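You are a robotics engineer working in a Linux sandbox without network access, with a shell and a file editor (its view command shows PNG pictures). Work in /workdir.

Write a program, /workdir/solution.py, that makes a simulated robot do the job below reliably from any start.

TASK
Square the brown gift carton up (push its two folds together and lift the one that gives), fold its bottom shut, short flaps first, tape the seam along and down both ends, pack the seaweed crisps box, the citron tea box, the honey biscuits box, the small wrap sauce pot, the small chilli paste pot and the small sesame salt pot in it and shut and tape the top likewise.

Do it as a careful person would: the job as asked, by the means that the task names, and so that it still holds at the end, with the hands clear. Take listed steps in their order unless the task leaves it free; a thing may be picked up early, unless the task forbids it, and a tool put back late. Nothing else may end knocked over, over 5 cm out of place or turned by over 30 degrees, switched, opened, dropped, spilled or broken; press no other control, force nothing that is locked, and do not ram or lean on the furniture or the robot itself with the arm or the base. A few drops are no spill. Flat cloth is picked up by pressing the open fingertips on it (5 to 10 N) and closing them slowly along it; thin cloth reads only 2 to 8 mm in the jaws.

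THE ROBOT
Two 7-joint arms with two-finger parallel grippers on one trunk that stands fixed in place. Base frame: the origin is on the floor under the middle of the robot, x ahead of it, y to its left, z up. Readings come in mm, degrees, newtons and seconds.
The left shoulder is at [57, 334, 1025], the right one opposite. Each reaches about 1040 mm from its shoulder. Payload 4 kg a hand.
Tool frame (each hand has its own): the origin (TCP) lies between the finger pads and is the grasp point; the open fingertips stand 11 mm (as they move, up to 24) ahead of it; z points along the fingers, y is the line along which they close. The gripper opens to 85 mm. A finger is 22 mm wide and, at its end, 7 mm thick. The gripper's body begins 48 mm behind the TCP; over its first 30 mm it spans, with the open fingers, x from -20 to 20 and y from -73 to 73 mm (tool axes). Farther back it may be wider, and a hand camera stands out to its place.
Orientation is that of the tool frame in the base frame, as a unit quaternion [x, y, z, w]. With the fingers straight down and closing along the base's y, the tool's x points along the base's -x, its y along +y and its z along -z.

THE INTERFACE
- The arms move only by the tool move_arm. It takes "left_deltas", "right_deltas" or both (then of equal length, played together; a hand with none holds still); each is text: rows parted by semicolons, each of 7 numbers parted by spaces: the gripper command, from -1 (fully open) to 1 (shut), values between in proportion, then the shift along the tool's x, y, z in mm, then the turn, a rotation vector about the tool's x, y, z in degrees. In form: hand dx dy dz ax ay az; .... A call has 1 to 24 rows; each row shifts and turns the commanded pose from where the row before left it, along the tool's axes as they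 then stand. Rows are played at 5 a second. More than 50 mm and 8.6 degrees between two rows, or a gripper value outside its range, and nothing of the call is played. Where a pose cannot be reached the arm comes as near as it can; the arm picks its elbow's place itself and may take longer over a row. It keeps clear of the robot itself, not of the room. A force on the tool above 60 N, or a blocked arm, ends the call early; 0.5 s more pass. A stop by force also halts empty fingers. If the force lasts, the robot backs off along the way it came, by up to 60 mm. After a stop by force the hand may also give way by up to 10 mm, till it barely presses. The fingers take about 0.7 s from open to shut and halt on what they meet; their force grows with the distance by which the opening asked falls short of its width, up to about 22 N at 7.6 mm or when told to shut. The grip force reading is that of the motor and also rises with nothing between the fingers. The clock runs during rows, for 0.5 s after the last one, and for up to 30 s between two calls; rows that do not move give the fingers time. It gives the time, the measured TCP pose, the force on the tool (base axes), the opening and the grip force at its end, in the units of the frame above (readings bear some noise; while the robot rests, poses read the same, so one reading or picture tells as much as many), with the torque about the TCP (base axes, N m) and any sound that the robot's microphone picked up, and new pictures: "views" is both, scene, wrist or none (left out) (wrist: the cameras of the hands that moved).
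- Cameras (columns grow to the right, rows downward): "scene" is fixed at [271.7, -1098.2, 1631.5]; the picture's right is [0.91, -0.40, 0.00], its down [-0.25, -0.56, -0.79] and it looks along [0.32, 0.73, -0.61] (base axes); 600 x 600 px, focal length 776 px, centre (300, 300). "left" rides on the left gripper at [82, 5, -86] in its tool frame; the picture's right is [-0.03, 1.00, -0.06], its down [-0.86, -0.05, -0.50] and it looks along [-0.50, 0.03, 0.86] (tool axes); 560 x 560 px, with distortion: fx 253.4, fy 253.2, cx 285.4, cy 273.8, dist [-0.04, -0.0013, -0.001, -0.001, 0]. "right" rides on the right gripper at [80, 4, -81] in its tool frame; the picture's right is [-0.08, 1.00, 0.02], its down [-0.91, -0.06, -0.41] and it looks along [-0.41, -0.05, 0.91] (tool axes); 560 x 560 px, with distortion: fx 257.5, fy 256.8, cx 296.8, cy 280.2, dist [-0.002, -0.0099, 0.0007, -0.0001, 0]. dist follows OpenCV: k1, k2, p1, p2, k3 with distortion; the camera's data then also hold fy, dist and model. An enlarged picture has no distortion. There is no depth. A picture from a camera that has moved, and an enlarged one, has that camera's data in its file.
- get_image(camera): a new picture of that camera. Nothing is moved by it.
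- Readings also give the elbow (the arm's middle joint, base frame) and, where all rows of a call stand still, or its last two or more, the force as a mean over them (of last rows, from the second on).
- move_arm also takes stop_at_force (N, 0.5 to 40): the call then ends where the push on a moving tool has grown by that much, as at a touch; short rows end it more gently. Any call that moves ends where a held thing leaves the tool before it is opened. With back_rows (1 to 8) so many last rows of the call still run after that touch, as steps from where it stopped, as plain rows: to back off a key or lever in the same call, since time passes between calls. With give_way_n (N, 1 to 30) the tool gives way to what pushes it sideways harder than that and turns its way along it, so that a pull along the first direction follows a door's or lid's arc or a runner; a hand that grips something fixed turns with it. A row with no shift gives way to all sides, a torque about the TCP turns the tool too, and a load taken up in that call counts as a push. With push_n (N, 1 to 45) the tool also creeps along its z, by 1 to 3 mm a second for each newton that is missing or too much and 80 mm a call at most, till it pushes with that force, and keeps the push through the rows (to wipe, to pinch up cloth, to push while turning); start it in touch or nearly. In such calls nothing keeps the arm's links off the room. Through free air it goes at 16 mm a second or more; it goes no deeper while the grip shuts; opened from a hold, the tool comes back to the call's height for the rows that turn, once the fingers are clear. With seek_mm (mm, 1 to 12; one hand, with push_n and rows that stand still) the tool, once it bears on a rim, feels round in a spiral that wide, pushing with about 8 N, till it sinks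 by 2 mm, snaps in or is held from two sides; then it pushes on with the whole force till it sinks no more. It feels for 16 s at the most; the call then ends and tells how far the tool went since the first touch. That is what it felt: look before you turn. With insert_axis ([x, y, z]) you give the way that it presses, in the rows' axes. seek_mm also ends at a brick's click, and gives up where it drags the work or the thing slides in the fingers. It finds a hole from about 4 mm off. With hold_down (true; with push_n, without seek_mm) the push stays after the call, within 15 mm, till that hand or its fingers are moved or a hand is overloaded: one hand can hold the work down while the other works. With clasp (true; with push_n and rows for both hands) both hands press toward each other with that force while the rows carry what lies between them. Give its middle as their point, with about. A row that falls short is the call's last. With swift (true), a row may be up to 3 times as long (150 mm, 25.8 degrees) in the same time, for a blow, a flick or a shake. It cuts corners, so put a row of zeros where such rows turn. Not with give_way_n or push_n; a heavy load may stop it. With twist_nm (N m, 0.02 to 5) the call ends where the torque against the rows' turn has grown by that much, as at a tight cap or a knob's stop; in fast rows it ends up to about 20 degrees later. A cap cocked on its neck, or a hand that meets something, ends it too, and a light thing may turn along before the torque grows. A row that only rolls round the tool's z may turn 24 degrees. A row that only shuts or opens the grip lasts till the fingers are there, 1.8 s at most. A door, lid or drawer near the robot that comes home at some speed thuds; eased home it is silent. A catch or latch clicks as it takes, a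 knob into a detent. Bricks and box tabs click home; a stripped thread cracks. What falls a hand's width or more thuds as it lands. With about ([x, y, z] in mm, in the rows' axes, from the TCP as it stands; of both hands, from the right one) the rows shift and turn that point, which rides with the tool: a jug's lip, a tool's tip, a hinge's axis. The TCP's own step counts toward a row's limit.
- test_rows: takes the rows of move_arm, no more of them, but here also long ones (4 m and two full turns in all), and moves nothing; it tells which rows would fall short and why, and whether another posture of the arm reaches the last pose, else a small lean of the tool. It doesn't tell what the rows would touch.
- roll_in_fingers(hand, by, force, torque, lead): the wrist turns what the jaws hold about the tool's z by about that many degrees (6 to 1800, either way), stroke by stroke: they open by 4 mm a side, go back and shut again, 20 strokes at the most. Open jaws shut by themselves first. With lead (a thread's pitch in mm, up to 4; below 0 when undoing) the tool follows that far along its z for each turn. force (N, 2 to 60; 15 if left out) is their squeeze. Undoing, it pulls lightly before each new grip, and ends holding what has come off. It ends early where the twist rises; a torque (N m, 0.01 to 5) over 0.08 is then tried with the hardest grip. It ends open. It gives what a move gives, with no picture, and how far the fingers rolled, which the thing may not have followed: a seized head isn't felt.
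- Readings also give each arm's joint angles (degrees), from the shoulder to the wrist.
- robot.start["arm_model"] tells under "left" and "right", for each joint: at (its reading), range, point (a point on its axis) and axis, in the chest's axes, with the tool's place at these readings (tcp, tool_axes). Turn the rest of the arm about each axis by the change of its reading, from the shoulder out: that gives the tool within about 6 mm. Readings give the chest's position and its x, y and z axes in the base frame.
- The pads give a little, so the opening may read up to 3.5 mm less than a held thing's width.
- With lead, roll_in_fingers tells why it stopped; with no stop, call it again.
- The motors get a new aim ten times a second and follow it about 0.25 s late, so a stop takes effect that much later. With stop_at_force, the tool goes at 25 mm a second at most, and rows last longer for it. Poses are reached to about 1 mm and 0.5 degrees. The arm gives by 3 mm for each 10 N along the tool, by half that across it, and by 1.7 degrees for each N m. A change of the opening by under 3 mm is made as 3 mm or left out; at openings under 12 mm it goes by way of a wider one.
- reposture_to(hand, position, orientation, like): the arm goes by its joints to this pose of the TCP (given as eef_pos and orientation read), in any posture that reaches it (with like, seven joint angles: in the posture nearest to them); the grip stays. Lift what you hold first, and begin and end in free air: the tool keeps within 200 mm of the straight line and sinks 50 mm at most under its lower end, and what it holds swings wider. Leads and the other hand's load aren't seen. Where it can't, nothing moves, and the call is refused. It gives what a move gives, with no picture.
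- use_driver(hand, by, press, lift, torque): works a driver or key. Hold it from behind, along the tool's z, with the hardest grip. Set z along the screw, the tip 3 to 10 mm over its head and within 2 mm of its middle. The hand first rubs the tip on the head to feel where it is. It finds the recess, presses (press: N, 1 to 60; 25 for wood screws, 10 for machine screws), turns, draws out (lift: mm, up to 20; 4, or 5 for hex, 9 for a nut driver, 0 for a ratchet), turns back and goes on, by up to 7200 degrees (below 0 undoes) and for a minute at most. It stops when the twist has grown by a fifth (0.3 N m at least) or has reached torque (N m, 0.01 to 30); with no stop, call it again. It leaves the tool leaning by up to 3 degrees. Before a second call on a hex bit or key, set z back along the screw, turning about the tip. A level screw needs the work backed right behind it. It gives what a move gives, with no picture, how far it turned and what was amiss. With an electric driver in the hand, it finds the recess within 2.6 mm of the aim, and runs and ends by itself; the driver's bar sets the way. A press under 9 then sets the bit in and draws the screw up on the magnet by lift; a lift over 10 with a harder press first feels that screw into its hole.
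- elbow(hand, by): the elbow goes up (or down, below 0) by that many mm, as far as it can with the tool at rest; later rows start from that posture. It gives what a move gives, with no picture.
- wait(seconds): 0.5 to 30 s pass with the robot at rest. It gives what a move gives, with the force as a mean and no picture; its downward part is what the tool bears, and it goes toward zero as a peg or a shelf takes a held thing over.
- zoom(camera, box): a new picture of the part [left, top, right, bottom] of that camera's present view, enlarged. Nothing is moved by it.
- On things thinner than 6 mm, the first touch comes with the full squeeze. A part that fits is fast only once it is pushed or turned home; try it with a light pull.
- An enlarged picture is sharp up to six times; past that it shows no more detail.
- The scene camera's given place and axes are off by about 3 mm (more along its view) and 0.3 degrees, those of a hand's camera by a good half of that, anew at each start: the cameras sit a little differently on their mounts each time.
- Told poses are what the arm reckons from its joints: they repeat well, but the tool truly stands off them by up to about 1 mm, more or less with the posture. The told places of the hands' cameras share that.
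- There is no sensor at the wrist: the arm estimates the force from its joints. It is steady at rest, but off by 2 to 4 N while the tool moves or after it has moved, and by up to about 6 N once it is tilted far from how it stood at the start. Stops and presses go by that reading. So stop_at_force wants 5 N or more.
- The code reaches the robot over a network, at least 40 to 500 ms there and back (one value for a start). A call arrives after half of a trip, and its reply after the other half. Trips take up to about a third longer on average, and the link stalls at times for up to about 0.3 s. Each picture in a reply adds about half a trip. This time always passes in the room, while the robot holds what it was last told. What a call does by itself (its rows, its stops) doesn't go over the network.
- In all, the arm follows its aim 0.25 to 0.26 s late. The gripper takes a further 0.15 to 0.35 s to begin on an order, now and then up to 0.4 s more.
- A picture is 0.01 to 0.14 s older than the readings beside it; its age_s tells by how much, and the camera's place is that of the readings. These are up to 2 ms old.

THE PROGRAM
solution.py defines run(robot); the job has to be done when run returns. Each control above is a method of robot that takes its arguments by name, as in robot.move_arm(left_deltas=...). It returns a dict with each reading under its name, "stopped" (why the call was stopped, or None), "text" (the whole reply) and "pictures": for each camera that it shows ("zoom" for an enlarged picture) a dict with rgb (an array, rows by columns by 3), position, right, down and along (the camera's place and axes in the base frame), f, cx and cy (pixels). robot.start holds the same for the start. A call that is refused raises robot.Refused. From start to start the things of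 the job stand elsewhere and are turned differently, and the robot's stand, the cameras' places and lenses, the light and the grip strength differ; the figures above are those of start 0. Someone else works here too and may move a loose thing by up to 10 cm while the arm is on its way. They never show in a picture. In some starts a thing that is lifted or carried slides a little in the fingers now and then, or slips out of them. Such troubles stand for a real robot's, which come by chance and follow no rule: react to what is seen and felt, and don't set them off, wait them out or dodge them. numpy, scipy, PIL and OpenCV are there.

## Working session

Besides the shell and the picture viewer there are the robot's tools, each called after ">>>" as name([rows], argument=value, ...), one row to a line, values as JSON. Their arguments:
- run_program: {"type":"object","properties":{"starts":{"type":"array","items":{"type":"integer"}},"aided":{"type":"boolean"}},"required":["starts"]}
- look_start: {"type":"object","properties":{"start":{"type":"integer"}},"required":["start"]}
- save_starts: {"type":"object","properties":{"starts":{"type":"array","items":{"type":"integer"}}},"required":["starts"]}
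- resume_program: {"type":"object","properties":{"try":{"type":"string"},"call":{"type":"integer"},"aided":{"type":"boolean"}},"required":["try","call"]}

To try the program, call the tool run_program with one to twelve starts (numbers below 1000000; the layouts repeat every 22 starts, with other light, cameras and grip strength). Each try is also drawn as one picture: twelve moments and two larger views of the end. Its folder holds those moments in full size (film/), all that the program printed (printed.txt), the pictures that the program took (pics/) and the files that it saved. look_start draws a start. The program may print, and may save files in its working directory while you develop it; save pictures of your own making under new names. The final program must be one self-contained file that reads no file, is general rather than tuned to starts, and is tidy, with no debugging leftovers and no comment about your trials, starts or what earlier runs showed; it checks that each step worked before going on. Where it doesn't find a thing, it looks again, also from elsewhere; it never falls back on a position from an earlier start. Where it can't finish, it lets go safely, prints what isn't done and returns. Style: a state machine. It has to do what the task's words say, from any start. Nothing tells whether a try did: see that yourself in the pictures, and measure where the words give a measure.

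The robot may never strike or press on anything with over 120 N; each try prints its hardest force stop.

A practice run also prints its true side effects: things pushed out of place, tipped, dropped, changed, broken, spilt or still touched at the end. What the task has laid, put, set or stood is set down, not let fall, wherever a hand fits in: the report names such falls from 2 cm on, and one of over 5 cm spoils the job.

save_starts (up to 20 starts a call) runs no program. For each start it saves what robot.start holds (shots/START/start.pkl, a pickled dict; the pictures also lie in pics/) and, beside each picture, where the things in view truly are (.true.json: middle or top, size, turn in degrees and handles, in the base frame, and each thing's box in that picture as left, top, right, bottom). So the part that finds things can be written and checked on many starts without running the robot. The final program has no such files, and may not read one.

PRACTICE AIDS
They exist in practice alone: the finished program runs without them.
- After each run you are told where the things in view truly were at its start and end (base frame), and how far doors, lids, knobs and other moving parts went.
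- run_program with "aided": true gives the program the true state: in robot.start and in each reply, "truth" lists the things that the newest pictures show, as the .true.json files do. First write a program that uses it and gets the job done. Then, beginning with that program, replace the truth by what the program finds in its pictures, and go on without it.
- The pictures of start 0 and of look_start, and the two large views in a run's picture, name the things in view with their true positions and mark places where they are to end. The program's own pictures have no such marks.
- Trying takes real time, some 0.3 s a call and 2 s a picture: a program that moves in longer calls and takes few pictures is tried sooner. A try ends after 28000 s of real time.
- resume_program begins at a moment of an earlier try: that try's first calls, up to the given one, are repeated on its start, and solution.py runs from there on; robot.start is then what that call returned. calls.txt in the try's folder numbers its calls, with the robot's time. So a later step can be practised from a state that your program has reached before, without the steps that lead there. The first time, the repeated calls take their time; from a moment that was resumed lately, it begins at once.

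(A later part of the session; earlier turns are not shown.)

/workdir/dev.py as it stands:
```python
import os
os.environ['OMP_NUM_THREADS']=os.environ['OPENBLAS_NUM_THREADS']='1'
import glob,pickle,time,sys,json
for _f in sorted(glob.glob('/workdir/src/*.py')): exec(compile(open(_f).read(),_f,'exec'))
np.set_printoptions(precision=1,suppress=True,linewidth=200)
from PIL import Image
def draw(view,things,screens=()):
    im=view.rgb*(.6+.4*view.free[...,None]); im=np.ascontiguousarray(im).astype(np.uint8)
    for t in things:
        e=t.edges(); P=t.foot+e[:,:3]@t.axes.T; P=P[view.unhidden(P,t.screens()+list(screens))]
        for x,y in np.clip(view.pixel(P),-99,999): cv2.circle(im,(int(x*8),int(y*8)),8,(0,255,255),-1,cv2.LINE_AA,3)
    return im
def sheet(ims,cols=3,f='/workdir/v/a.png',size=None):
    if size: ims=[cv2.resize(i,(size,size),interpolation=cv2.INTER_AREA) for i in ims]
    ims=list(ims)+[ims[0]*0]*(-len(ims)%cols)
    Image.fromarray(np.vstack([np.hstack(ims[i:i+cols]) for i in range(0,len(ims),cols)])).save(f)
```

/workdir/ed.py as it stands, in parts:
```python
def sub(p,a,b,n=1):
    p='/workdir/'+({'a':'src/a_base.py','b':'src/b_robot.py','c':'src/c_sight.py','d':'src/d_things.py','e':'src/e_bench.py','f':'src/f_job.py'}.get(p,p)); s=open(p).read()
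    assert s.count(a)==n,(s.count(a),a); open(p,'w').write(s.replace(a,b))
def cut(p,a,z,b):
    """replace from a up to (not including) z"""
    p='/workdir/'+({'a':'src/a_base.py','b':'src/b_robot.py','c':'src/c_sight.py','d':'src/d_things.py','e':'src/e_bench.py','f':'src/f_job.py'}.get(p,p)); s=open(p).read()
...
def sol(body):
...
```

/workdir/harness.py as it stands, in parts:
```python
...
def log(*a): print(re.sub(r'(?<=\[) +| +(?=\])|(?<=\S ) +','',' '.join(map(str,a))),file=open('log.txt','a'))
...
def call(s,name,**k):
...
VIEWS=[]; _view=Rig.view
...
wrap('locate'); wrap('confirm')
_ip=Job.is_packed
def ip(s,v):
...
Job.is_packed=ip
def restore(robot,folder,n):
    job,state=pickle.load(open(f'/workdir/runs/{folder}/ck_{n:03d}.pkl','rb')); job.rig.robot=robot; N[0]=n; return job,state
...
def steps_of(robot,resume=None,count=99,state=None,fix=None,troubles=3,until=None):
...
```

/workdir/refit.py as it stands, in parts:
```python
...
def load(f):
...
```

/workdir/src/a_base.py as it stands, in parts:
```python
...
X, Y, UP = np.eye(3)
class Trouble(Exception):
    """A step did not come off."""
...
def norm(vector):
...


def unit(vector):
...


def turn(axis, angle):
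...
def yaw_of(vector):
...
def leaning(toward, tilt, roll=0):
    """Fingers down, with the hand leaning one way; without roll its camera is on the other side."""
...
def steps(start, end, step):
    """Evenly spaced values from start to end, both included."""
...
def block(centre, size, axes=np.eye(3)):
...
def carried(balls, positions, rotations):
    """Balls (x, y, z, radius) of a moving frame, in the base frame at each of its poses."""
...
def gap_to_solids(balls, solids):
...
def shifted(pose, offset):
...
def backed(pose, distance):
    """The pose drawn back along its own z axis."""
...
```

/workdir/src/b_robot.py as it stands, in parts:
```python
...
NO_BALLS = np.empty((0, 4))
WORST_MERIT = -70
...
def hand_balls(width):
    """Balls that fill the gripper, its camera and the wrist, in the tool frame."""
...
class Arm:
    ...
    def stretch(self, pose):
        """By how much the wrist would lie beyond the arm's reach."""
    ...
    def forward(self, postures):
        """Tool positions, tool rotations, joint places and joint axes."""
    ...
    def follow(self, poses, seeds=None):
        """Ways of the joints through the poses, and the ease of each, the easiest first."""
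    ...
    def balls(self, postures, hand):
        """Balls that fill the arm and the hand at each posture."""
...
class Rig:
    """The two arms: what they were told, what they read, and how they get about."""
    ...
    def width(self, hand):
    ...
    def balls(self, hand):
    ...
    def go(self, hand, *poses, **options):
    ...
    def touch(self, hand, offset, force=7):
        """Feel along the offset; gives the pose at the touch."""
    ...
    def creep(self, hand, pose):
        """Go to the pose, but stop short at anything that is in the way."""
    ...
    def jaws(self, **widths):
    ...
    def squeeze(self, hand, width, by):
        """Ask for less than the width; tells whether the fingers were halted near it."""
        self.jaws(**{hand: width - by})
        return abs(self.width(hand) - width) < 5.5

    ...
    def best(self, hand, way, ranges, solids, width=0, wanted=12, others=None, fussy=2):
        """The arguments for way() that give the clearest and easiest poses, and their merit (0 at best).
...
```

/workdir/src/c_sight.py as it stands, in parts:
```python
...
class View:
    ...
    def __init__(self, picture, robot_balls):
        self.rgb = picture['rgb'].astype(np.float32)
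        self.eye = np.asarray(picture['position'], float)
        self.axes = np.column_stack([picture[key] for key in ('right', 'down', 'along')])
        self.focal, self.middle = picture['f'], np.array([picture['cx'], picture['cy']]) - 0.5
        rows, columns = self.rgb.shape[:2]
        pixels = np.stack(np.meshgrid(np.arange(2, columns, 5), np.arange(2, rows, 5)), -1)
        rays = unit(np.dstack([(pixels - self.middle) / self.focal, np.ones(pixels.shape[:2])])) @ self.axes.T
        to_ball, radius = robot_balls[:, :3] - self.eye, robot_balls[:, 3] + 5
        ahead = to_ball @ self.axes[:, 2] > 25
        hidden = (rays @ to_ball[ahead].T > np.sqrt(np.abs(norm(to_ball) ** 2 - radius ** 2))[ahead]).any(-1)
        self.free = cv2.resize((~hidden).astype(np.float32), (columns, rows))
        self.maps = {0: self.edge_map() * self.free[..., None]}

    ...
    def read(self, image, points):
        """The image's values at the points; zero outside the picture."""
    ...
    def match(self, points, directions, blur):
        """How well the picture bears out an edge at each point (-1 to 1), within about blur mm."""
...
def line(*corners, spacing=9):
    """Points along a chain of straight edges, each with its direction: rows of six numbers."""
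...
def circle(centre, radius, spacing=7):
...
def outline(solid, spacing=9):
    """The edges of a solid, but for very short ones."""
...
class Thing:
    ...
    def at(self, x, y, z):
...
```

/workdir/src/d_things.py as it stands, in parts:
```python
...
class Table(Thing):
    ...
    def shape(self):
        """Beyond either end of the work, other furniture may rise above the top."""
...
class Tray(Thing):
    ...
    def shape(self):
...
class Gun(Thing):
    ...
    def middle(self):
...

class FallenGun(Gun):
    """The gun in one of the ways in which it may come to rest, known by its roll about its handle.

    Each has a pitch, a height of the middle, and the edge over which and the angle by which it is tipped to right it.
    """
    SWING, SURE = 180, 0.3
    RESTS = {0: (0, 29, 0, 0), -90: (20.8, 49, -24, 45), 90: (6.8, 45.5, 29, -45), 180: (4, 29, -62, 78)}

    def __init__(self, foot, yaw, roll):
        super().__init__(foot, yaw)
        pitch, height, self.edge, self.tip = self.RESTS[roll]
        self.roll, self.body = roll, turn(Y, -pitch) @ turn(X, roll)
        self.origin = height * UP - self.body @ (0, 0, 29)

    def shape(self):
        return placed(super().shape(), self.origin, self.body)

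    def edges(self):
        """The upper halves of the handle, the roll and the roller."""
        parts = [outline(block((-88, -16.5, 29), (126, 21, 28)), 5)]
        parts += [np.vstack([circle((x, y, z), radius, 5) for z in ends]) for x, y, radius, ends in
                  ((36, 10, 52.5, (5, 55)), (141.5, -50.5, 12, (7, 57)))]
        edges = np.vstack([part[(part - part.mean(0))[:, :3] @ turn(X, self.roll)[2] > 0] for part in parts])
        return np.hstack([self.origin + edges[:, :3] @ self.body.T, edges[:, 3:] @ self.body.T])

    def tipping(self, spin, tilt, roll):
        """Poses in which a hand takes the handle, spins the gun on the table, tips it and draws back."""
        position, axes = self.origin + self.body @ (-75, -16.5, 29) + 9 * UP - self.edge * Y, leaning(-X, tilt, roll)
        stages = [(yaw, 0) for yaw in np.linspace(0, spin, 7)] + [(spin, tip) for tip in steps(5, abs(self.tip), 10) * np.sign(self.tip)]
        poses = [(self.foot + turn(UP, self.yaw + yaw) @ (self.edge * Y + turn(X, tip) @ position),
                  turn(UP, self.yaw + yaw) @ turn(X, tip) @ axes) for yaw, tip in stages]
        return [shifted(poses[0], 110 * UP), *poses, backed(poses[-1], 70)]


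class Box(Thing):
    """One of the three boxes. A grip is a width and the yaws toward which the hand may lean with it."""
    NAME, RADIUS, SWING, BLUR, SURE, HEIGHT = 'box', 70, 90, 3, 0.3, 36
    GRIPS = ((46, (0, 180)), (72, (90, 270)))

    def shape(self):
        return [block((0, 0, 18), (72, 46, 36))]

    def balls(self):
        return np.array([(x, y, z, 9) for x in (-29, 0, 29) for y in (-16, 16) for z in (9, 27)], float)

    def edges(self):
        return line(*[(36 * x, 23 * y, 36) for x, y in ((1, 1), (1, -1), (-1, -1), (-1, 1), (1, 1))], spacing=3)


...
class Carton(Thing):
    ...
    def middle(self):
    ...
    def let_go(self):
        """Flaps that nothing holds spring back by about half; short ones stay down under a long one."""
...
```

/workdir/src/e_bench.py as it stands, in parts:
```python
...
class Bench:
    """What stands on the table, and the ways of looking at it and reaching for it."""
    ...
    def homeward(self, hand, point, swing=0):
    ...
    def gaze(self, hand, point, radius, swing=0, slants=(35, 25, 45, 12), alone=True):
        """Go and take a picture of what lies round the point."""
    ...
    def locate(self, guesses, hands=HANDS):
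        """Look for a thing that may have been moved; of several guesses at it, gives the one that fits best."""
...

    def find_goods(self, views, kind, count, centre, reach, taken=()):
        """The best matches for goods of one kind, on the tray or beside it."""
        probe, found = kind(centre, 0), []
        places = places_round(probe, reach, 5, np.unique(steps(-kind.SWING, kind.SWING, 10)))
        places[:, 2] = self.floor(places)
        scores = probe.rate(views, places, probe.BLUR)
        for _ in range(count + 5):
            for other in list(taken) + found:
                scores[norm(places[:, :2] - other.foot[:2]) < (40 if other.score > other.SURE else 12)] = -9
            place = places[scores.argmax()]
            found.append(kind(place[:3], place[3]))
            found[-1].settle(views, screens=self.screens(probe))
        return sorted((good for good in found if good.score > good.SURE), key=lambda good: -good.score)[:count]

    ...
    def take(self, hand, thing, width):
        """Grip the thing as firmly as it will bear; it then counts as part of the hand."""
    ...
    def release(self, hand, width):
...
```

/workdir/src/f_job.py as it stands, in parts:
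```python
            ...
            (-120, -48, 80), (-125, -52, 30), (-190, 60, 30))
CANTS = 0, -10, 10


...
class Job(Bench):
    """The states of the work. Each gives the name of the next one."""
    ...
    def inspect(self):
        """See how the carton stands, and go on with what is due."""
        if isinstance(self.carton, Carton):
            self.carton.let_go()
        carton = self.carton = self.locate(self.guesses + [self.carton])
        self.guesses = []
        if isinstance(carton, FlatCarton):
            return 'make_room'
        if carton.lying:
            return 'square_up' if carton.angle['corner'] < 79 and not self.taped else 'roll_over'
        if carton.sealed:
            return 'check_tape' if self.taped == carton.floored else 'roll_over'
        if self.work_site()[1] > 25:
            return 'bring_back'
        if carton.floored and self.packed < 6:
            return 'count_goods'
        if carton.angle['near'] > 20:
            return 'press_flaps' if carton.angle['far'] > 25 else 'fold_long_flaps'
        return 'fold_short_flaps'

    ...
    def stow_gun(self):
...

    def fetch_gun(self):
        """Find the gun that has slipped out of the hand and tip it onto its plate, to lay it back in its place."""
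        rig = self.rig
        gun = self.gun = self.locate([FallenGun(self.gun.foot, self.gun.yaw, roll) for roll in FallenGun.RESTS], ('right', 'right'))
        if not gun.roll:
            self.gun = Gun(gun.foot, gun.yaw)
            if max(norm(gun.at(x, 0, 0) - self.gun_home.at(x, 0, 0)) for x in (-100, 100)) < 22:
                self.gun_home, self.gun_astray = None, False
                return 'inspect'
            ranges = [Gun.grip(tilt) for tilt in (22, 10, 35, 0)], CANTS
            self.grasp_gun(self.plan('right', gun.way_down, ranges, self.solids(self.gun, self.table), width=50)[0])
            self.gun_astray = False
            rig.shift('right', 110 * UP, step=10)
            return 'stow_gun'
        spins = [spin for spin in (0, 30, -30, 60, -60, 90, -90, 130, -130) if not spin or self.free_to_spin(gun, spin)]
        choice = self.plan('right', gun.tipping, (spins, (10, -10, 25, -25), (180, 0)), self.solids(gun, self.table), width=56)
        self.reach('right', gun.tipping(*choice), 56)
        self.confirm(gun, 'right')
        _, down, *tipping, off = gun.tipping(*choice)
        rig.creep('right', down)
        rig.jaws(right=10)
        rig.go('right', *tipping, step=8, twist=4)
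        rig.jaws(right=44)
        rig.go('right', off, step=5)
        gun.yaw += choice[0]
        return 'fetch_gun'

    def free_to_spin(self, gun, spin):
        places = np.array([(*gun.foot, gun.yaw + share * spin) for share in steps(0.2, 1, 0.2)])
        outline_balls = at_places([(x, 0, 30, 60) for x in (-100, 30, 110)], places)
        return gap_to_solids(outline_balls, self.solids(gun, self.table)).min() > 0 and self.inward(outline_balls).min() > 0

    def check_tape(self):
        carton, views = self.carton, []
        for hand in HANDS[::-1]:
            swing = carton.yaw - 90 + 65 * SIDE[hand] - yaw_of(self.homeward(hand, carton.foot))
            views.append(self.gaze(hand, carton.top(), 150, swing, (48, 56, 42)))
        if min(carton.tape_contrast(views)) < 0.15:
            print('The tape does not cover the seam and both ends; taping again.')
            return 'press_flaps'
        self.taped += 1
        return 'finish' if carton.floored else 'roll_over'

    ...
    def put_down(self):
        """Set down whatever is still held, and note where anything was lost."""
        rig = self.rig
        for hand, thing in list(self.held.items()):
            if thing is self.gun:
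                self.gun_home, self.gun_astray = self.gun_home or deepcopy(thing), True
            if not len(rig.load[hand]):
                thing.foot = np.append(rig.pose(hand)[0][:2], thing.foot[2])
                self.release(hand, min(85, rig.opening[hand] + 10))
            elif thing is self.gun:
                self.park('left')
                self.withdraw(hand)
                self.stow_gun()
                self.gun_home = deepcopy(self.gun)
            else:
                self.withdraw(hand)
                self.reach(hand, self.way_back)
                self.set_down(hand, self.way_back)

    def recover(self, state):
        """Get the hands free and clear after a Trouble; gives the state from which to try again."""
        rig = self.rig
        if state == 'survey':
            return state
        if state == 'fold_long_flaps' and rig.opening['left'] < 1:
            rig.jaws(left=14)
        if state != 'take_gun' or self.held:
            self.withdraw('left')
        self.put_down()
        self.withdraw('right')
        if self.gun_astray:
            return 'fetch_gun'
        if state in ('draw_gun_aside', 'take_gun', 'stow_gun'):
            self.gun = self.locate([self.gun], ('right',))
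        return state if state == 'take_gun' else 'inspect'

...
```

```bash
cd /workdir && python3 - <<'E'
from ed import *
cut('d','class FallenGun(Gun):','class Box(Thing):','''class FallenGun(Gun):
    """The gun in whatever way it has come to rest."""
    HANDLE, SURE = block((-88, -16.5, 29), (126, 21, 28)), 0.24
    axes = np.eye(3)

    def hold(self, side, tilt, roll):
        """The pose of a hand that comes at the handle from any side."""
        return backed((self.at(-66, -16.5, 29), self.axes @ turn(X, side) @ leaning(-X, tilt, roll)), 10)

    def edges(self):
        rims = [circle((x, y, z), radius, 9) for x, y, radius in ((36, 10, 52.5), (141.5, -50.5, 12)) for z in (5, 55)]
        plate = line((139, -56, 0), (100, -45, 0), (-38, -33, 0), (-38, 25, 0), (68, 25, 0), (146, -46, 0), spacing=11)
        return np.vstack([outline(self.HANDLE, 18), *rims, circle((36, 10, 55), 37, 9), plate])

    def rate_poses(self, views, edges, floor, centres, rotations, blur):
        """For each pose of the handle, how well its red outline and the gun's edges show in the views."""
        spins, total = rotations.transpose(0, 2, 1), 0
        points, directions = centres[:, None] + (edges[:, :3] - self.HANDLE.centre) @ spins, edges[:, 3:] @ spins
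        rim = np.array([(x, y, 0, y) for x in steps(-0.9, 0.9, 0.3) for y in (-1, 1)] + [(x, 0, x, 0) for x in (-1, -1, -1, 1)])
        for view in views:
            ray = unit(centres[:, None] - view.eye)
            side = np.cross(spins[:, :1], ray)
            ways = np.hstack([spins[:, :1], unit(side)])
            half = (np.abs(ways @ rotations) @ self.HANDLE.half)[:, None]
            inside, outside = (centres[:, None] + (rim[:, :2] * half + s * (1.5 * blur + 2) * rim[:, 2:] * (2, 1)) @ ways for s in (-1, 1))
            total += 0.2 * ((view.read(view.red, inside) - view.read(view.red, outside)) * norm(side)).mean(1)
            total += (view.match(points, directions, blur) * norm(np.cross(directions, ray))).mean(1)
        return total / len(views) - 0.003 * np.maximum(floor - blur - points[..., 2].min(1), 0)

    def search(self, views, reach, floor, random):
        """Climb from many poses that put the handle on something red, and drop the poorer ones along the way."""
        edges, spots = self.edges(), self.middle() + random.uniform(-reach, reach, (300, 1000, 3))
        spots[..., 2] = floor + random.uniform(10, 330, spots.shape[:2])
        redness = sum(view.read(view.red, spots) for view in views)
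        centres = np.repeat(spots.reshape(-1, 3)[np.argsort(-redness, None)[:200]], 50, 0)
        rotations = Rotation.from_quat(random.normal(size=(len(centres), 4))).as_matrix()
        for blur, count in zip(np.geomspace(7, 0.8, 7), (400, 300, 150, 60, 30, 20, 10)):
            scores = self.rate_poses(views, edges, floor, centres, rotations, blur)
            keep = np.argsort(-scores)[:count]
            centres, rotations, scores = centres[keep], rotations[keep], scores[keep]
            for attempt in range(80):
                change = blur * random.laplace(size=(count, 6)) * random.integers(0, 2, (count, 6))
                spins = Rotation.from_rotvec(change[:, 3:] * (0.03 if attempt % 4 else 0.6, 0.01, 0.01)).as_matrix()
                tried = centres + 0.5 * (rotations @ change[:, :3, None])[..., 0], rotations @ spins
                rated = self.rate_poses(views, edges, floor, *tried, blur)
                better = rated > scores
                centres[better], rotations[better], scores[better] = tried[0][better], tried[1][better], rated[better]
        self.axes, self.score = rotations[scores.argmax()], scores.max()
        self.foot, self.yaw = centres[scores.argmax()] - self.axes @ self.HANDLE.centre, yaw_of(self.axes[:, 0])
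        return self.score > self.SURE


''')
sub('c','''        self.maps = {0:''','''        self.red = np.clip(2.5 * np.log((self.rgb[..., 0] + 5) / (self.rgb[..., 1] + 15)) - 1.1, 0, 1) * self.free
        self.maps = {0:''')
sub('e','''    def find_goods(self''','''    def find_fallen_gun(self, centres):
        """Look round each of the centres from three sides, and then more closely at what has been found."""
        floor, sides = self.table.foot[2], ((-45, (35, 45, 25)), (0, (8, 18, 28, 55)), (45, (35, 45, 25)))
        for x, y, _ in centres:
            gun = FallenGun((x, y, floor), 0)
            with suppress(Trouble):
                if all(gun.search([self.gaze('right', gun.middle(), reach, *side) for side in order], reach, floor, self.rig.random)
                       for reach, order in ((320, sides), (180, sides[::-1]))):
                    return gun
        raise Trouble('the tape gun is not to be found')

    def find_goods(self''')
cut('f','    def fetch_gun(self):','    def check_tape(self):','''    def fetch_gun(self):
        """Take up the gun that has slipped out of the hand, till it lies on its plate in its place again."""
        rig, home = self.rig, self.gun_home
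        gun = self.gun = self.find_fallen_gun([self.gun.foot, home.foot, self.carton.foot])
        if gun.axes[2, 2] > 0.98 and max(norm(gun.at(x, 0, 0) - home.at(x, 0, 0)) for x in (-100, 100)) < 22:
            self.gun, self.gun_home, self.gun_astray = self.locate([home], ('right',)), None, False
            return 'inspect'

        def way(side, skew, tilt, roll):
            pose = gun.hold(side + skew, tilt, roll)
            return [backed(pose, 80), pose, shifted(pose, (175 - tilt) * UP + 25 * self.homeward('right', pose[0]))]

        ranges = RIGHTING, (0, 14, -14, 28, -28, 40, -40), (35, 20, 45, 5, -10, -25, -40), (180, 0)
        choice = self.plan('right', way, ranges, self.solids(gun, self.table) + self.table.solids()[:1], width=52, wanted=6)
        self.reach('right', way(*choice), 52)
        rig.creep('right', way(*choice)[1])
        self.take('right', gun, 26)
        side, _, tilt, roll = self.grip = choice
        position, axes = gun.hold(side, FULL_DROOP, roll)
        rig.load['right'] = np.vstack([rig.load['right'], carried(gun.balls(), axes.T @ (gun.foot - position), axes.T @ gun.axes)])
        rig.go('right', way(*choice)[2], step=8)
        return 'lay_gun_down'

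    def lay_gun_down(self):
        """Set the fetched gun down with its plate as nearly downward as the hand can turn it."""
        rig, home, (side, _, tilt, roll) = self.rig, self.gun_home, self.grip

        def way(spin, offset, cant, more):
            spot = FallenGun(home.at(*offset, 0), 0)
            spot.axes = turn(UP, home.yaw + spin)
            pose = spot.hold(cant, (tilt + FULL_DROOP) / 2 + more, roll)
            return [shifted(pose, 160 * UP), shifted(pose, 15 * UP)]

        ranges = sorted(range(-150, 181, 30), key=abs), ((0, 0), (-50, 0), (0, -40), (-50, -40)), RIGHTING[side], (-5, -17, 7)
        solids = self.solids(self.table)
        choice, merit = rig.best('right', way, (ranges[0][:1], ranges[1][:1], *ranges[2:]), solids, 40)
        if merit < (-15 if side else WORST_MERIT):
            choice = self.plan('right', way, ranges, solids, width=40, wanted=30, fussy=1)
        self.reach('right', way(*choice))
        rig.touch('right', -190 * UP, 10)
        self.gun.foot = home.foot
        self.release('right', 46)
        rig.go('right', shifted(backed(rig.aim['right'], 60), 10 * UP), step=5)
        return 'fetch_gun'

''')
sub('f','CANTS = 0, -10, 10\n','CANTS, FULL_DROOP = (0, -10, 10), 48\nRIGHTING = {0: CANTS, 90: (50,), -90: (-50,), 180: (76, -76)}\n')
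sub('f','''                self.stow_gun()
                self.gun_home = deepcopy(self.gun)
''','''                if isinstance(thing, FallenGun):
                    self.lay_gun_down()
                else:
                    self.stow_gun()
                    self.gun_home = deepcopy(self.gun)
''')
sub('b','return abs(self.width(hand) - width) < 5.5','return abs(self.width(hand) - width) < max(5.5, by - 15)')
sub('harness.py','_ip=Job.is_packed','''_se=FallenGun.search
def se(s,views,*a):
    before=deepcopy(s); r=_se(s,views,*a); T=TRUTH.get('red tape gun') if 'red tape gun' in FRESH else None
    log('  ',N[0],'search %.2f'%s.score,s.at(-94,-16.5,29),Rotation.from_matrix(s.axes).as_euler('ZYX',degrees=True),T and (T['handles'],T['yaw'],T.get('tilt')))
    VIEWS[:]=views; keep('search',[s],(before,a[:2])); return r
FallenGun.search=se
_ip=Job.is_packed''')
sub('harness.py',"def restore(robot","""_plan=Bench.plan
def plan(s,hand,way,*a,**k):
    c=_plan(s,hand,way,*a,**k)
    if '_gun' in way.__qualname__: log('   plan',c)
    return c
Bench.plan=plan
def restore(robot""")
sol("steps_of(robot,resume=('065_start59',444),troubles=3,until='inspect',count=10)")
E
grep -n "^44[0-9] \|FAILED" runs/065_start59/log.txt | head -5; grep -n "^5[12][0-9] " runs/065_start51/log.txt | head -5
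```

```text
56:FAILED 253 Trouble('the right hand met something on its way') pack:625 pick_up:643 creep:213
93:441 TAPE t=980 real=1347
95:FAILED 442 Trouble('the right hand has lost what it held') tape:442 reach:63 approach:304 travel:348 heed:190
96:442 !TAPE t=987 real=1373
97:444 FETCH_GUN t=991 real=1382
109:517 STOW_GUN t=1237 real=1799
112:519 !STOW_GUN t=1244 real=1812
113:520 FETCH_GUN t=1245 real=1813
116:527 !FETCH_GUN t=1259 real=1831
117:527 FETCH_GUN t=1259 real=1831
```

>>> resume_program(try="065_start59", call=444, aided=true)

```text
start 59: the program ran to its end; ended at 1139 s after 46 calls; force stops 0; side effects: none; picture: runs/066_start59/film.png
truly, at the start (base frame, mm): brown gift carton middle [662.0, -56.0, 737.0], turned -101.0 degrees; seaweed crisps box middle [763.0, 211.0, 757.0], turned -83.0 degrees; brown gift carton inside top [623.0, -48.0, 819.0], turned -101.0 degrees; citron tea box middle [608.0, 213.0, 757.0], turned 91.0 degrees; honey biscuits box middle [682.0, 228.0, 757.0], turned 9.0 degrees; small wrap sauce pot middle [592.0, 116.0, 757.0], turned -13.0 degrees; small chilli paste pot middle [779.0, 122.0, 757.0], turned 145.0 degrees; small sesame salt pot middle [676.0, 145.0, 757.0], turned 70.0 degrees; brown gift carton back bottom flap middle [546.0, -196.0, 746.0], turned to 0.0 degrees (shut 90.0, open 0.0); brown gift carton right bottom flap middle [544.0, -221.0, 740.0], turned to -0.0 degrees (shut 90.0, open 0.0); brown gift carton front bottom flap middle [577.0, -39.0, 737.0], turned to 0.0 degrees (shut 90.0, open 0.0); goods tray middle [684.0, 176.0, 741.0], turned -91.0 degrees; brown gift carton left bottom flap middle [586.0, -15.0, 744.0], turned to 0.0 degrees (shut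 90.0, open 0.0); brown gift carton back wall middle [630.0, -213.0, 746.0], turned to 178.0 degrees (shut 90.0, open 0.0); brown gift carton right wall middle [625.0, -238.0, 740.0], turned to 2.0 degrees (shut 90.0, open 0.0); brown gift carton left wall middle [667.0, -32.0, 744.0], turned to 2.0 degrees (shut 90.0, open 0.0)
truly, at the end (base frame, mm): brown gift carton middle [735.0, -102.0, 783.0], turned -82.0 degrees; seaweed crisps box middle [655.0, -114.0, 793.0], turned -170.0 degrees; brown gift carton inside top [654.0, -113.0, 743.0], turned -82.0 degrees; citron tea box middle [649.0, -64.0, 796.0], turned -172.0 degrees; honey biscuits box middle [664.0, -167.0, 796.0], turned 8.0 degrees; small wrap sauce pot middle [646.0, -58.0, 760.0], turned 28.0 degrees; small chilli paste pot middle [656.0, -115.0, 757.0], turned 121.0 degrees; small sesame salt pot middle [665.0, -173.0, 760.0], turned -11.0 degrees; brown gift carton front top flap middle [703.0, -107.0, 853.0], turned to 52.5 degrees (shut 90.0, open 0.0); brown gift carton left top flap middle [646.0, -50.0, 825.0], turned to 88.7 degrees (shut 90.0, open 0.0); brown gift carton back top flap middle [605.0, -125.0, 853.0], turned to 52.3 degrees (shut 90.0, open 0.0); brown gift carton left wall middle [639.0, -10.0, 783.0], turned to 88.0 degrees (shut 90.0, open 0.0); brown gift carton right top flap middle [662.0, -182.0, 825.0], turned to 88.7 degrees (shut 90.0, open 0.0); brown gift carton left bottom flap middle [646.0, -50.0, 741.0], turned to 89.7 degrees (shut 90.0, open 0.0); brown gift carton back wall middle [573.0, -130.0, 783.0], turned to 92.0 degrees (shut 90.0, open 0.0); brown gift carton front bottom flap middle [694.0, -108.0, 737.0], turned to 90.0 degrees (shut 90.0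, open 0.0)
truly, parts that move: brown gift carton back bottom flap turns from 90 (shut) to 0 (open) degrees: 0 at the start, 0 to 90.3 on the way, 90 at the end; brown gift carton right bottom flap turns from 90 (shut) to 0 (open) degrees: -0 at the start, -0 to 90.9 on the way, 89.7 at the end; brown gift carton front bottom flap turns from 90 (shut) to 0 (open) degrees: 0 at the start, -0.9 to 90.3 on the way, 90 at the end; brown gift carton left bottom flap turns from 90 (shut) to 0 (open) degrees: 0 at the start, 0 to 91.4 on the way, 89.7 at the end; brown gift carton back wall turns from 90 (shut) to 0 (open) degrees: 178 at the start, 45 to 178 on the way, 92 at the end; brown gift carton right wall turns from 90 (shut) to 0 (open) degrees: 2 at the start, 2 to 135 on the way, 88 at the end; brown gift carton left wall turns from 90 (shut) to 0 (open) degrees: 2 at the start, 2 to 90.6 on the way, 88 at the end; brown gift carton right top flap turns from 90 (shut) to 0 (open) degrees: -0 at the start, -0 to 92.6 on the way, 88.7 at the end
```

```bash
cd /workdir && cat runs/066*/log.txt | cut -c1-220
```

```text
444 FETCH_GUN t=991 real=1159
   453 search 0.26 [788.4 -86.6 758.4] [-42.5 -2.8 178.3] None
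   460 search 0.35 [794.5 -82.4 756.5] [-43.2 -3.1 -177.5] None
   plan (180, 0, 20, 0)
FAILED 464 Trouble('the right hand met something on its way') fetch_gun:525 creep:213
464 !FETCH_GUN t=1063 real=1228
465 FETCH_GUN t=1067 real=1230
   472 search 0.38 [794.4 -83.8 757.6] [-43.3 -3.7 179.2] ([[795.0, -82.0, 756.0]], -43.0, 176)
   478 search 0.35 [794. -82.3 756.1] [-43.3 -3.1 -178.1] None
FAILED 478 Trouble('the right hand has no room or reach for its work') fetch_gun:523 plan:67 plan:53
478 !FETCH_GUN t=1101 real=1274
478 FETCH_GUN t=1101 real=1274
   484 search 0.37 [793.6 -83.7 759.4] [-43.2 -3.3 179.5] ([[795.0, -82.0, 756.0]], -43.0, 176)
   490 search 0.35 [794.5 -82.4 755.9] [-43.3 -3.5 -178.4] None
FAILED 490 Trouble('the right hand has no room or reach for its work') fetch_gun:523 plan:67 plan:53
490 !FETCH_GUN t=1139 real=1319
```

```bash
cd /workdir && cat > os.py <<'E'
from dev import *
ims=[]
for f in sys.argv[2:]:
    im=np.array(Image.open(f).convert('RGB')); n=im.shape[1]//im.shape[0]; ims+=np.split(im[:,:n*im.shape[0]],n,1)
c=int(sys.argv[1]); sheet(ims,c,size=min(500,1400//c))
E
./py os.py 3 runs/066_start59/o_453* runs/066_start59/o_460*; grep "^46[0-5] " runs/066_start59/moves.txt | cut -c1-250
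```

```text
460 zoom fetch_gun:513 
461 move fetch_gun:524 r p[673.5 -47.6 948. ] lag[ 0.3 -0.5 -0.2] F[ 3.7 -2.  -3.6] w52.0/0.0 q[ 70  57  55  74   4  46 -74] 
462 repo fetch_gun:524 r p[767.9 -47.3 942.2] lag F[ 1.3 -0.2 -2.1] w52.0/0.0 q[ 48  59  36  49   6  57 -69] 
463 repo fetch_gun:524 r p[787.  -80.3 841.3] lag F[ 2.6 -0.4 -0.8] w52.0/0.0 q[ 33  71  27  28  -5  72 -68] 
464 move fetch_gun:525 r p[802.5 -93.  792.6] lag[-9.2  6.1 25.4] F[ 2.2  0.9 -1.9] w52.0/0.1 q[ 30  76  26  26  -5  69 -68] stopped in row 13 (right hand): the force on the tool changed by as much as was asked; the commanded pose now lies on the row
465 move recover:713 r p[782.6 -76.5 920.7] lag[1.  0.8 0.8] F[ 2.4 -0.7 -0.7] w52.0/0.1 q[ 31  69  26  16  -4  85 -67] 
```

View /workdir/v/a.png

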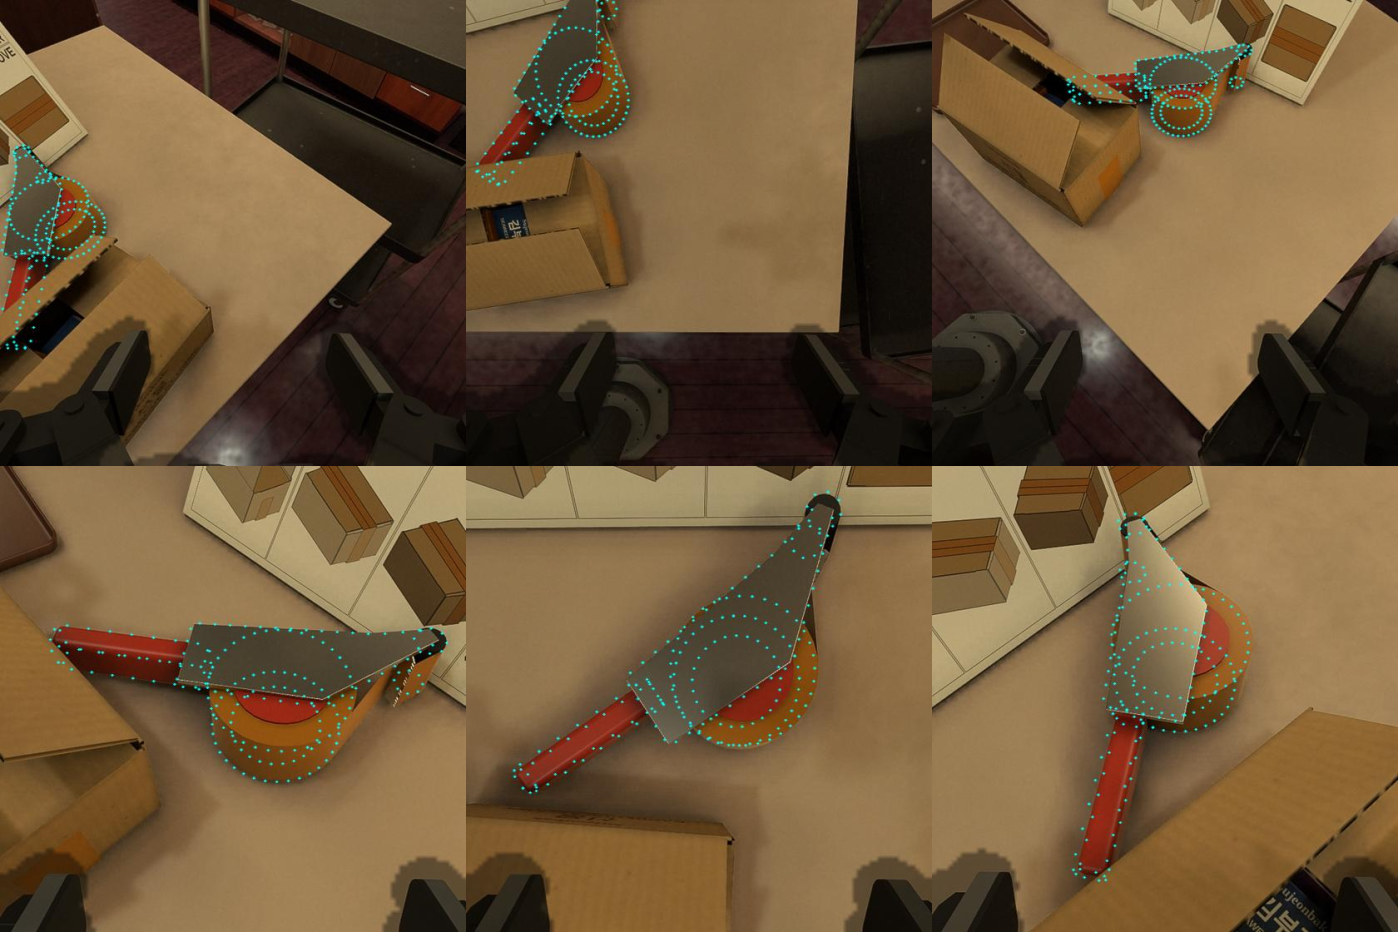

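```bash
cd /workdir && for f in $(grep -l "met something" runs/0[4-6]*/log.txt); do d=$(dirname $f); for n in $(grep "met something" $f | awk '{print $2}'); do echo -n "${d#runs/} "; grep "^$n " $d/moves.txt | cut -c1-150; done; done | head -20
```

```text
049_start32 347 move set_down:561 r p[ 640.1 -194.9  828.4] lag[-0.1  0.3 23.7] F[-0.2 -1.5  0.6] w46.0/0.9 q[  52   57   66   97  -70   49 -142] stopped in row 7
049_start32 381 move set_down:561 r p[ 640.7 -194.6  828.4] lag[ 0.3 -0.4 23.7] F[-1.6 -1.8  0.6] w46.0/1.2 q[  52   57   66   97  -70   50 -143] stopped in row 6
049_start32 411 move set_down:561 r p[ 641.3 -193.7  828.2] lag[ 0.6 -0.  23.5] F[-1.6  1.7  0.1] w46.0/1.8 q[  52   57   66   97  -70   49 -142] stopped in row 7
049_start32 441 move set_down:561 r p[ 641.  -193.9  828.3] lag[ 0.4 -0.1 23.6] F[-0.6 -1.8  0.9] w46.0/1.5 q[  52   57   66   96  -70   50 -143] stopped in row 7
052_start29 472 move pick_up:565 r p[625.9  25.2 791.9] lag[ 3.3 -0.1 17.8] F[-0.3 -1.6  1.3] w85.0/0.2 q[  23   61   -9   56   -4   60 -100] stopped in row 17 (r
054_start37 289 move pick_up:570 r p[592.1  48.8 782.6] lag[ 3.8  2.7 18. ] F[-0.4  0.4 -0.7] w67.2/0.2 q[41 61  0 56 14 64 78] stopped in row 17 (right hand): th
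055_start33 055_start33 055_start43 056_start33 317 move pick_up:592 r p[799.1 -25.3 802.5] lag[-0.4  0.9 25.6] F[-0.8 -0.8  0.4] w67.3/0.0 q[  24   72   23   31  -36   64 -138] stopped in row 15 (r
056_start60 301 move pick_up:592 r p[672.8  74.9 800.3] lag[ 0.8 -0.8 24.1] F[ 0.5  1.4 -1.4] w67.2/0.1 q[  35   64   11   46  -18   60 -149] stopped in row 15 (r
065_start51 357 move pick_up:643 r p[686.4 -34.  793.7] lag[ 2.7  0.5 18.2] F[ 0.  -0.2  3.5] w85.0/0.3 q[  18   61   -6   55   -5   56 -122] stopped in row 17 (r
065_start59 253 move pick_up:643 r p[596.5 117.4 789.5] lag[ 4.1  1.6 20.6] F[ 0.9 -2.2  2.8] w67.6/0.6 q[34 61 -7 55  0 55 40] stopped in row 17 (right hand): th
066_start59 464 move fetch_gun:525 r p[802.5 -93.  792.6] lag[-9.2  6.1 25.4] F[ 2.2  0.9 -1.9] w52.0/0.1 q[ 30  76  26  26  -5  69 -68] stopped in row 13 (right 
```

```bash
cd /workdir && cat > t1.py <<'E'
from dev import *
job,st=pickle.load(open('runs/066_start59/ck_490.pkl','rb')); self=job; rig=job.rig; gun=job.gun
print(job.carton.angle,job.carton.foot,job.sign.foot); job.carton.let_go()
def way(side, skew, tilt, roll):
    pose = gun.hold(side + skew, tilt, roll)
    return [backed(pose, 80), pose, shifted(pose, (175 - tilt) * UP + 25 * self.homeward('right', pose[0]))]
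solids=self.solids(gun, self.table) + self.table.solids()[:1]
for skew in (0,14,-14):
  for tilt in (45,35,20,5):
    for roll in (180,0):
        p=way(180,skew,tilt,roll); sw=carried(hand_balls(52),*map(np.array,zip(*p)))
        st=[round(rig.arm['right'].stretch(x)) for x in p]
        if max(st)<30: print(skew,tilt,roll,st,gap_to_solids(sw,solids),rig.arm['right'].follow(p)[1][:1])
t=time.time(); ranges = RIGHTING, (0, 14, -14, 28, -28, 40, -40), (35, 20, 45, 5, -10, -25, -40), (180, 0)
print([rig.best(h,way,ranges,solids,52,6) for h in HANDS],time.time()-t)
E
./py t1.py
```

```text
{'left': 90, 'right': 90, 'near': 90, 'far': 90, 'corner': np.float64(92.5)} [ 659.4 -119.5  733.9] [ 924.7 -127.5  733.9]
0 45 180 [-42, -28, -50] [-10.6 -19.6  11. ] [20.5]
0 45 0 [-42, -28, -50] [-10.6 -19.6  46.8] [20.5]
0 35 180 [-33, -21, -35] [ -4.8 -21.   39.8] [19.7]
0 35 0 [-33, -21, -35] [ -4.8 -12.9  58.2] [19.7]
0 20 180 [-6, 0, -2] [ 16.9 -22.5  69.7] [5.3]
0 20 0 [-6, 0, -2] [16.9 -3.6 69.7] [5.1]
14 45 180 [-109, -80, -104] [-22.1 -36.1   8.3] [29.2]
14 45 0 [-109, -80, -104] [-22.1 -36.1  35. ] [29.2]
14 35 180 [-111, -81, -96] [ -9.1 -19.7  35. ] [30.]
14 35 0 [-111, -81, -96] [ -9.9 -18.   48. ] [30.]
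14 20 180 [-92, -67, -69] [ -6.  -23.6  66.1] [30.]
14 20 0 [-92, -67, -69] [ -6.  -13.3  66.1] [30.]
14 5 180 [-50, -34, -29] [11.8 -9.3 77.9] [23.7]
14 5 0 [-50, -34, -29] [11.8 -8.9 77.9] [23.6]
-14 45 180 [26, 26, 3] [ -3.9 -19.4  12.9] [-65.]
-14 45 0 [26, 26, 3] [-3.9 -8.5 55.7] [-65.8]
[((180, -14, 35, 0), np.float64(-48.389981186372594)), (None, -inf)] 0.5716009140014648
```

```bash
cd /workdir && python3 - <<'E'
from ed import *
sub('f','''        """See how the carton stands, and go on with what is due."""
        if isinstance(self.carton, Carton):
            self.carton.let_go()
        carton = self.carton = self.locate(self.guesses + [self.carton])
        self.guesses = []
''','''        """See how the carton stands, and go on with what is due."""
        carton = self.find_carton()
''')
sub('e','''    def find_fallen_gun(self''','''    def find_carton(self):
        if isinstance(self.carton, Carton):
            self.carton.let_go()
        self.carton, self.guesses = self.locate(self.guesses + [self.carton]), []
        return self.carton

    def find_fallen_gun(self''')
sub('f','''        if self.gun_astray:
            return 'fetch_gun'
''','''        if self.gun_astray:
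            with suppress(Trouble):
                self.find_carton()
            return 'fetch_gun'
''')
sub('f','width=52, wanted=6','width=46, wanted=6'); sub('f','way(*choice), 52)','way(*choice), 46)')
open('harness.py','a').write('''
def dropping(robot,plan):
    """dev only: let go of the gun part way through the given carries; plan maps (state,taped) to a count"""
    rnd=np.random.default_rng(int(abs(robot.start['right_eef_pos'][0])*10)); tr=Rig.travel; plan=Counter(plan)
    def travel(s,hand,way,pose):
        fr=sys._getframe(3); key=fr.f_code.co_name,getattr(fr.f_locals.get('self'),'taped',0)
        if hand=='right' and len(s.load[hand]) and plan[key]>0:
            plan[key]-=1; way=way[:max(2,int(len(way)*rnd.uniform(.1,.95)))]; p,R=s.arm[hand].forward(way[-1])[:2]
            tr(s,hand,way,(p[0],R[0])); s.load[hand]=NO_BALLS; s.jaws(right=60); s.call('wait',seconds=1.5); log('DROPPED',N[0],p[0])
            raise Trouble('dropped')
        return tr(s,hand,way,pose)
    Rig.travel=travel
''')
sol("dropping(robot,{('tape',0):2,('stow_gun',0):1})\nsteps_of(robot,troubles=8,until='check_tape')")
E
cat > dl.sh <<'E'
for d in runs/$1_*; do echo "== $d"; sed -n '/^DROPPED/,$p' $d/log.txt | grep -v "confirm\|locate\| grip \|packed\|'dropped'\|^[0-9]* [!A-Z_]* t=" | sed 's/ None$//; s/Trouble//' | cut -c1-170; tail -1 $d/log.txt; done
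E
chmod +x dl.sh
```

```text
(no output)
```

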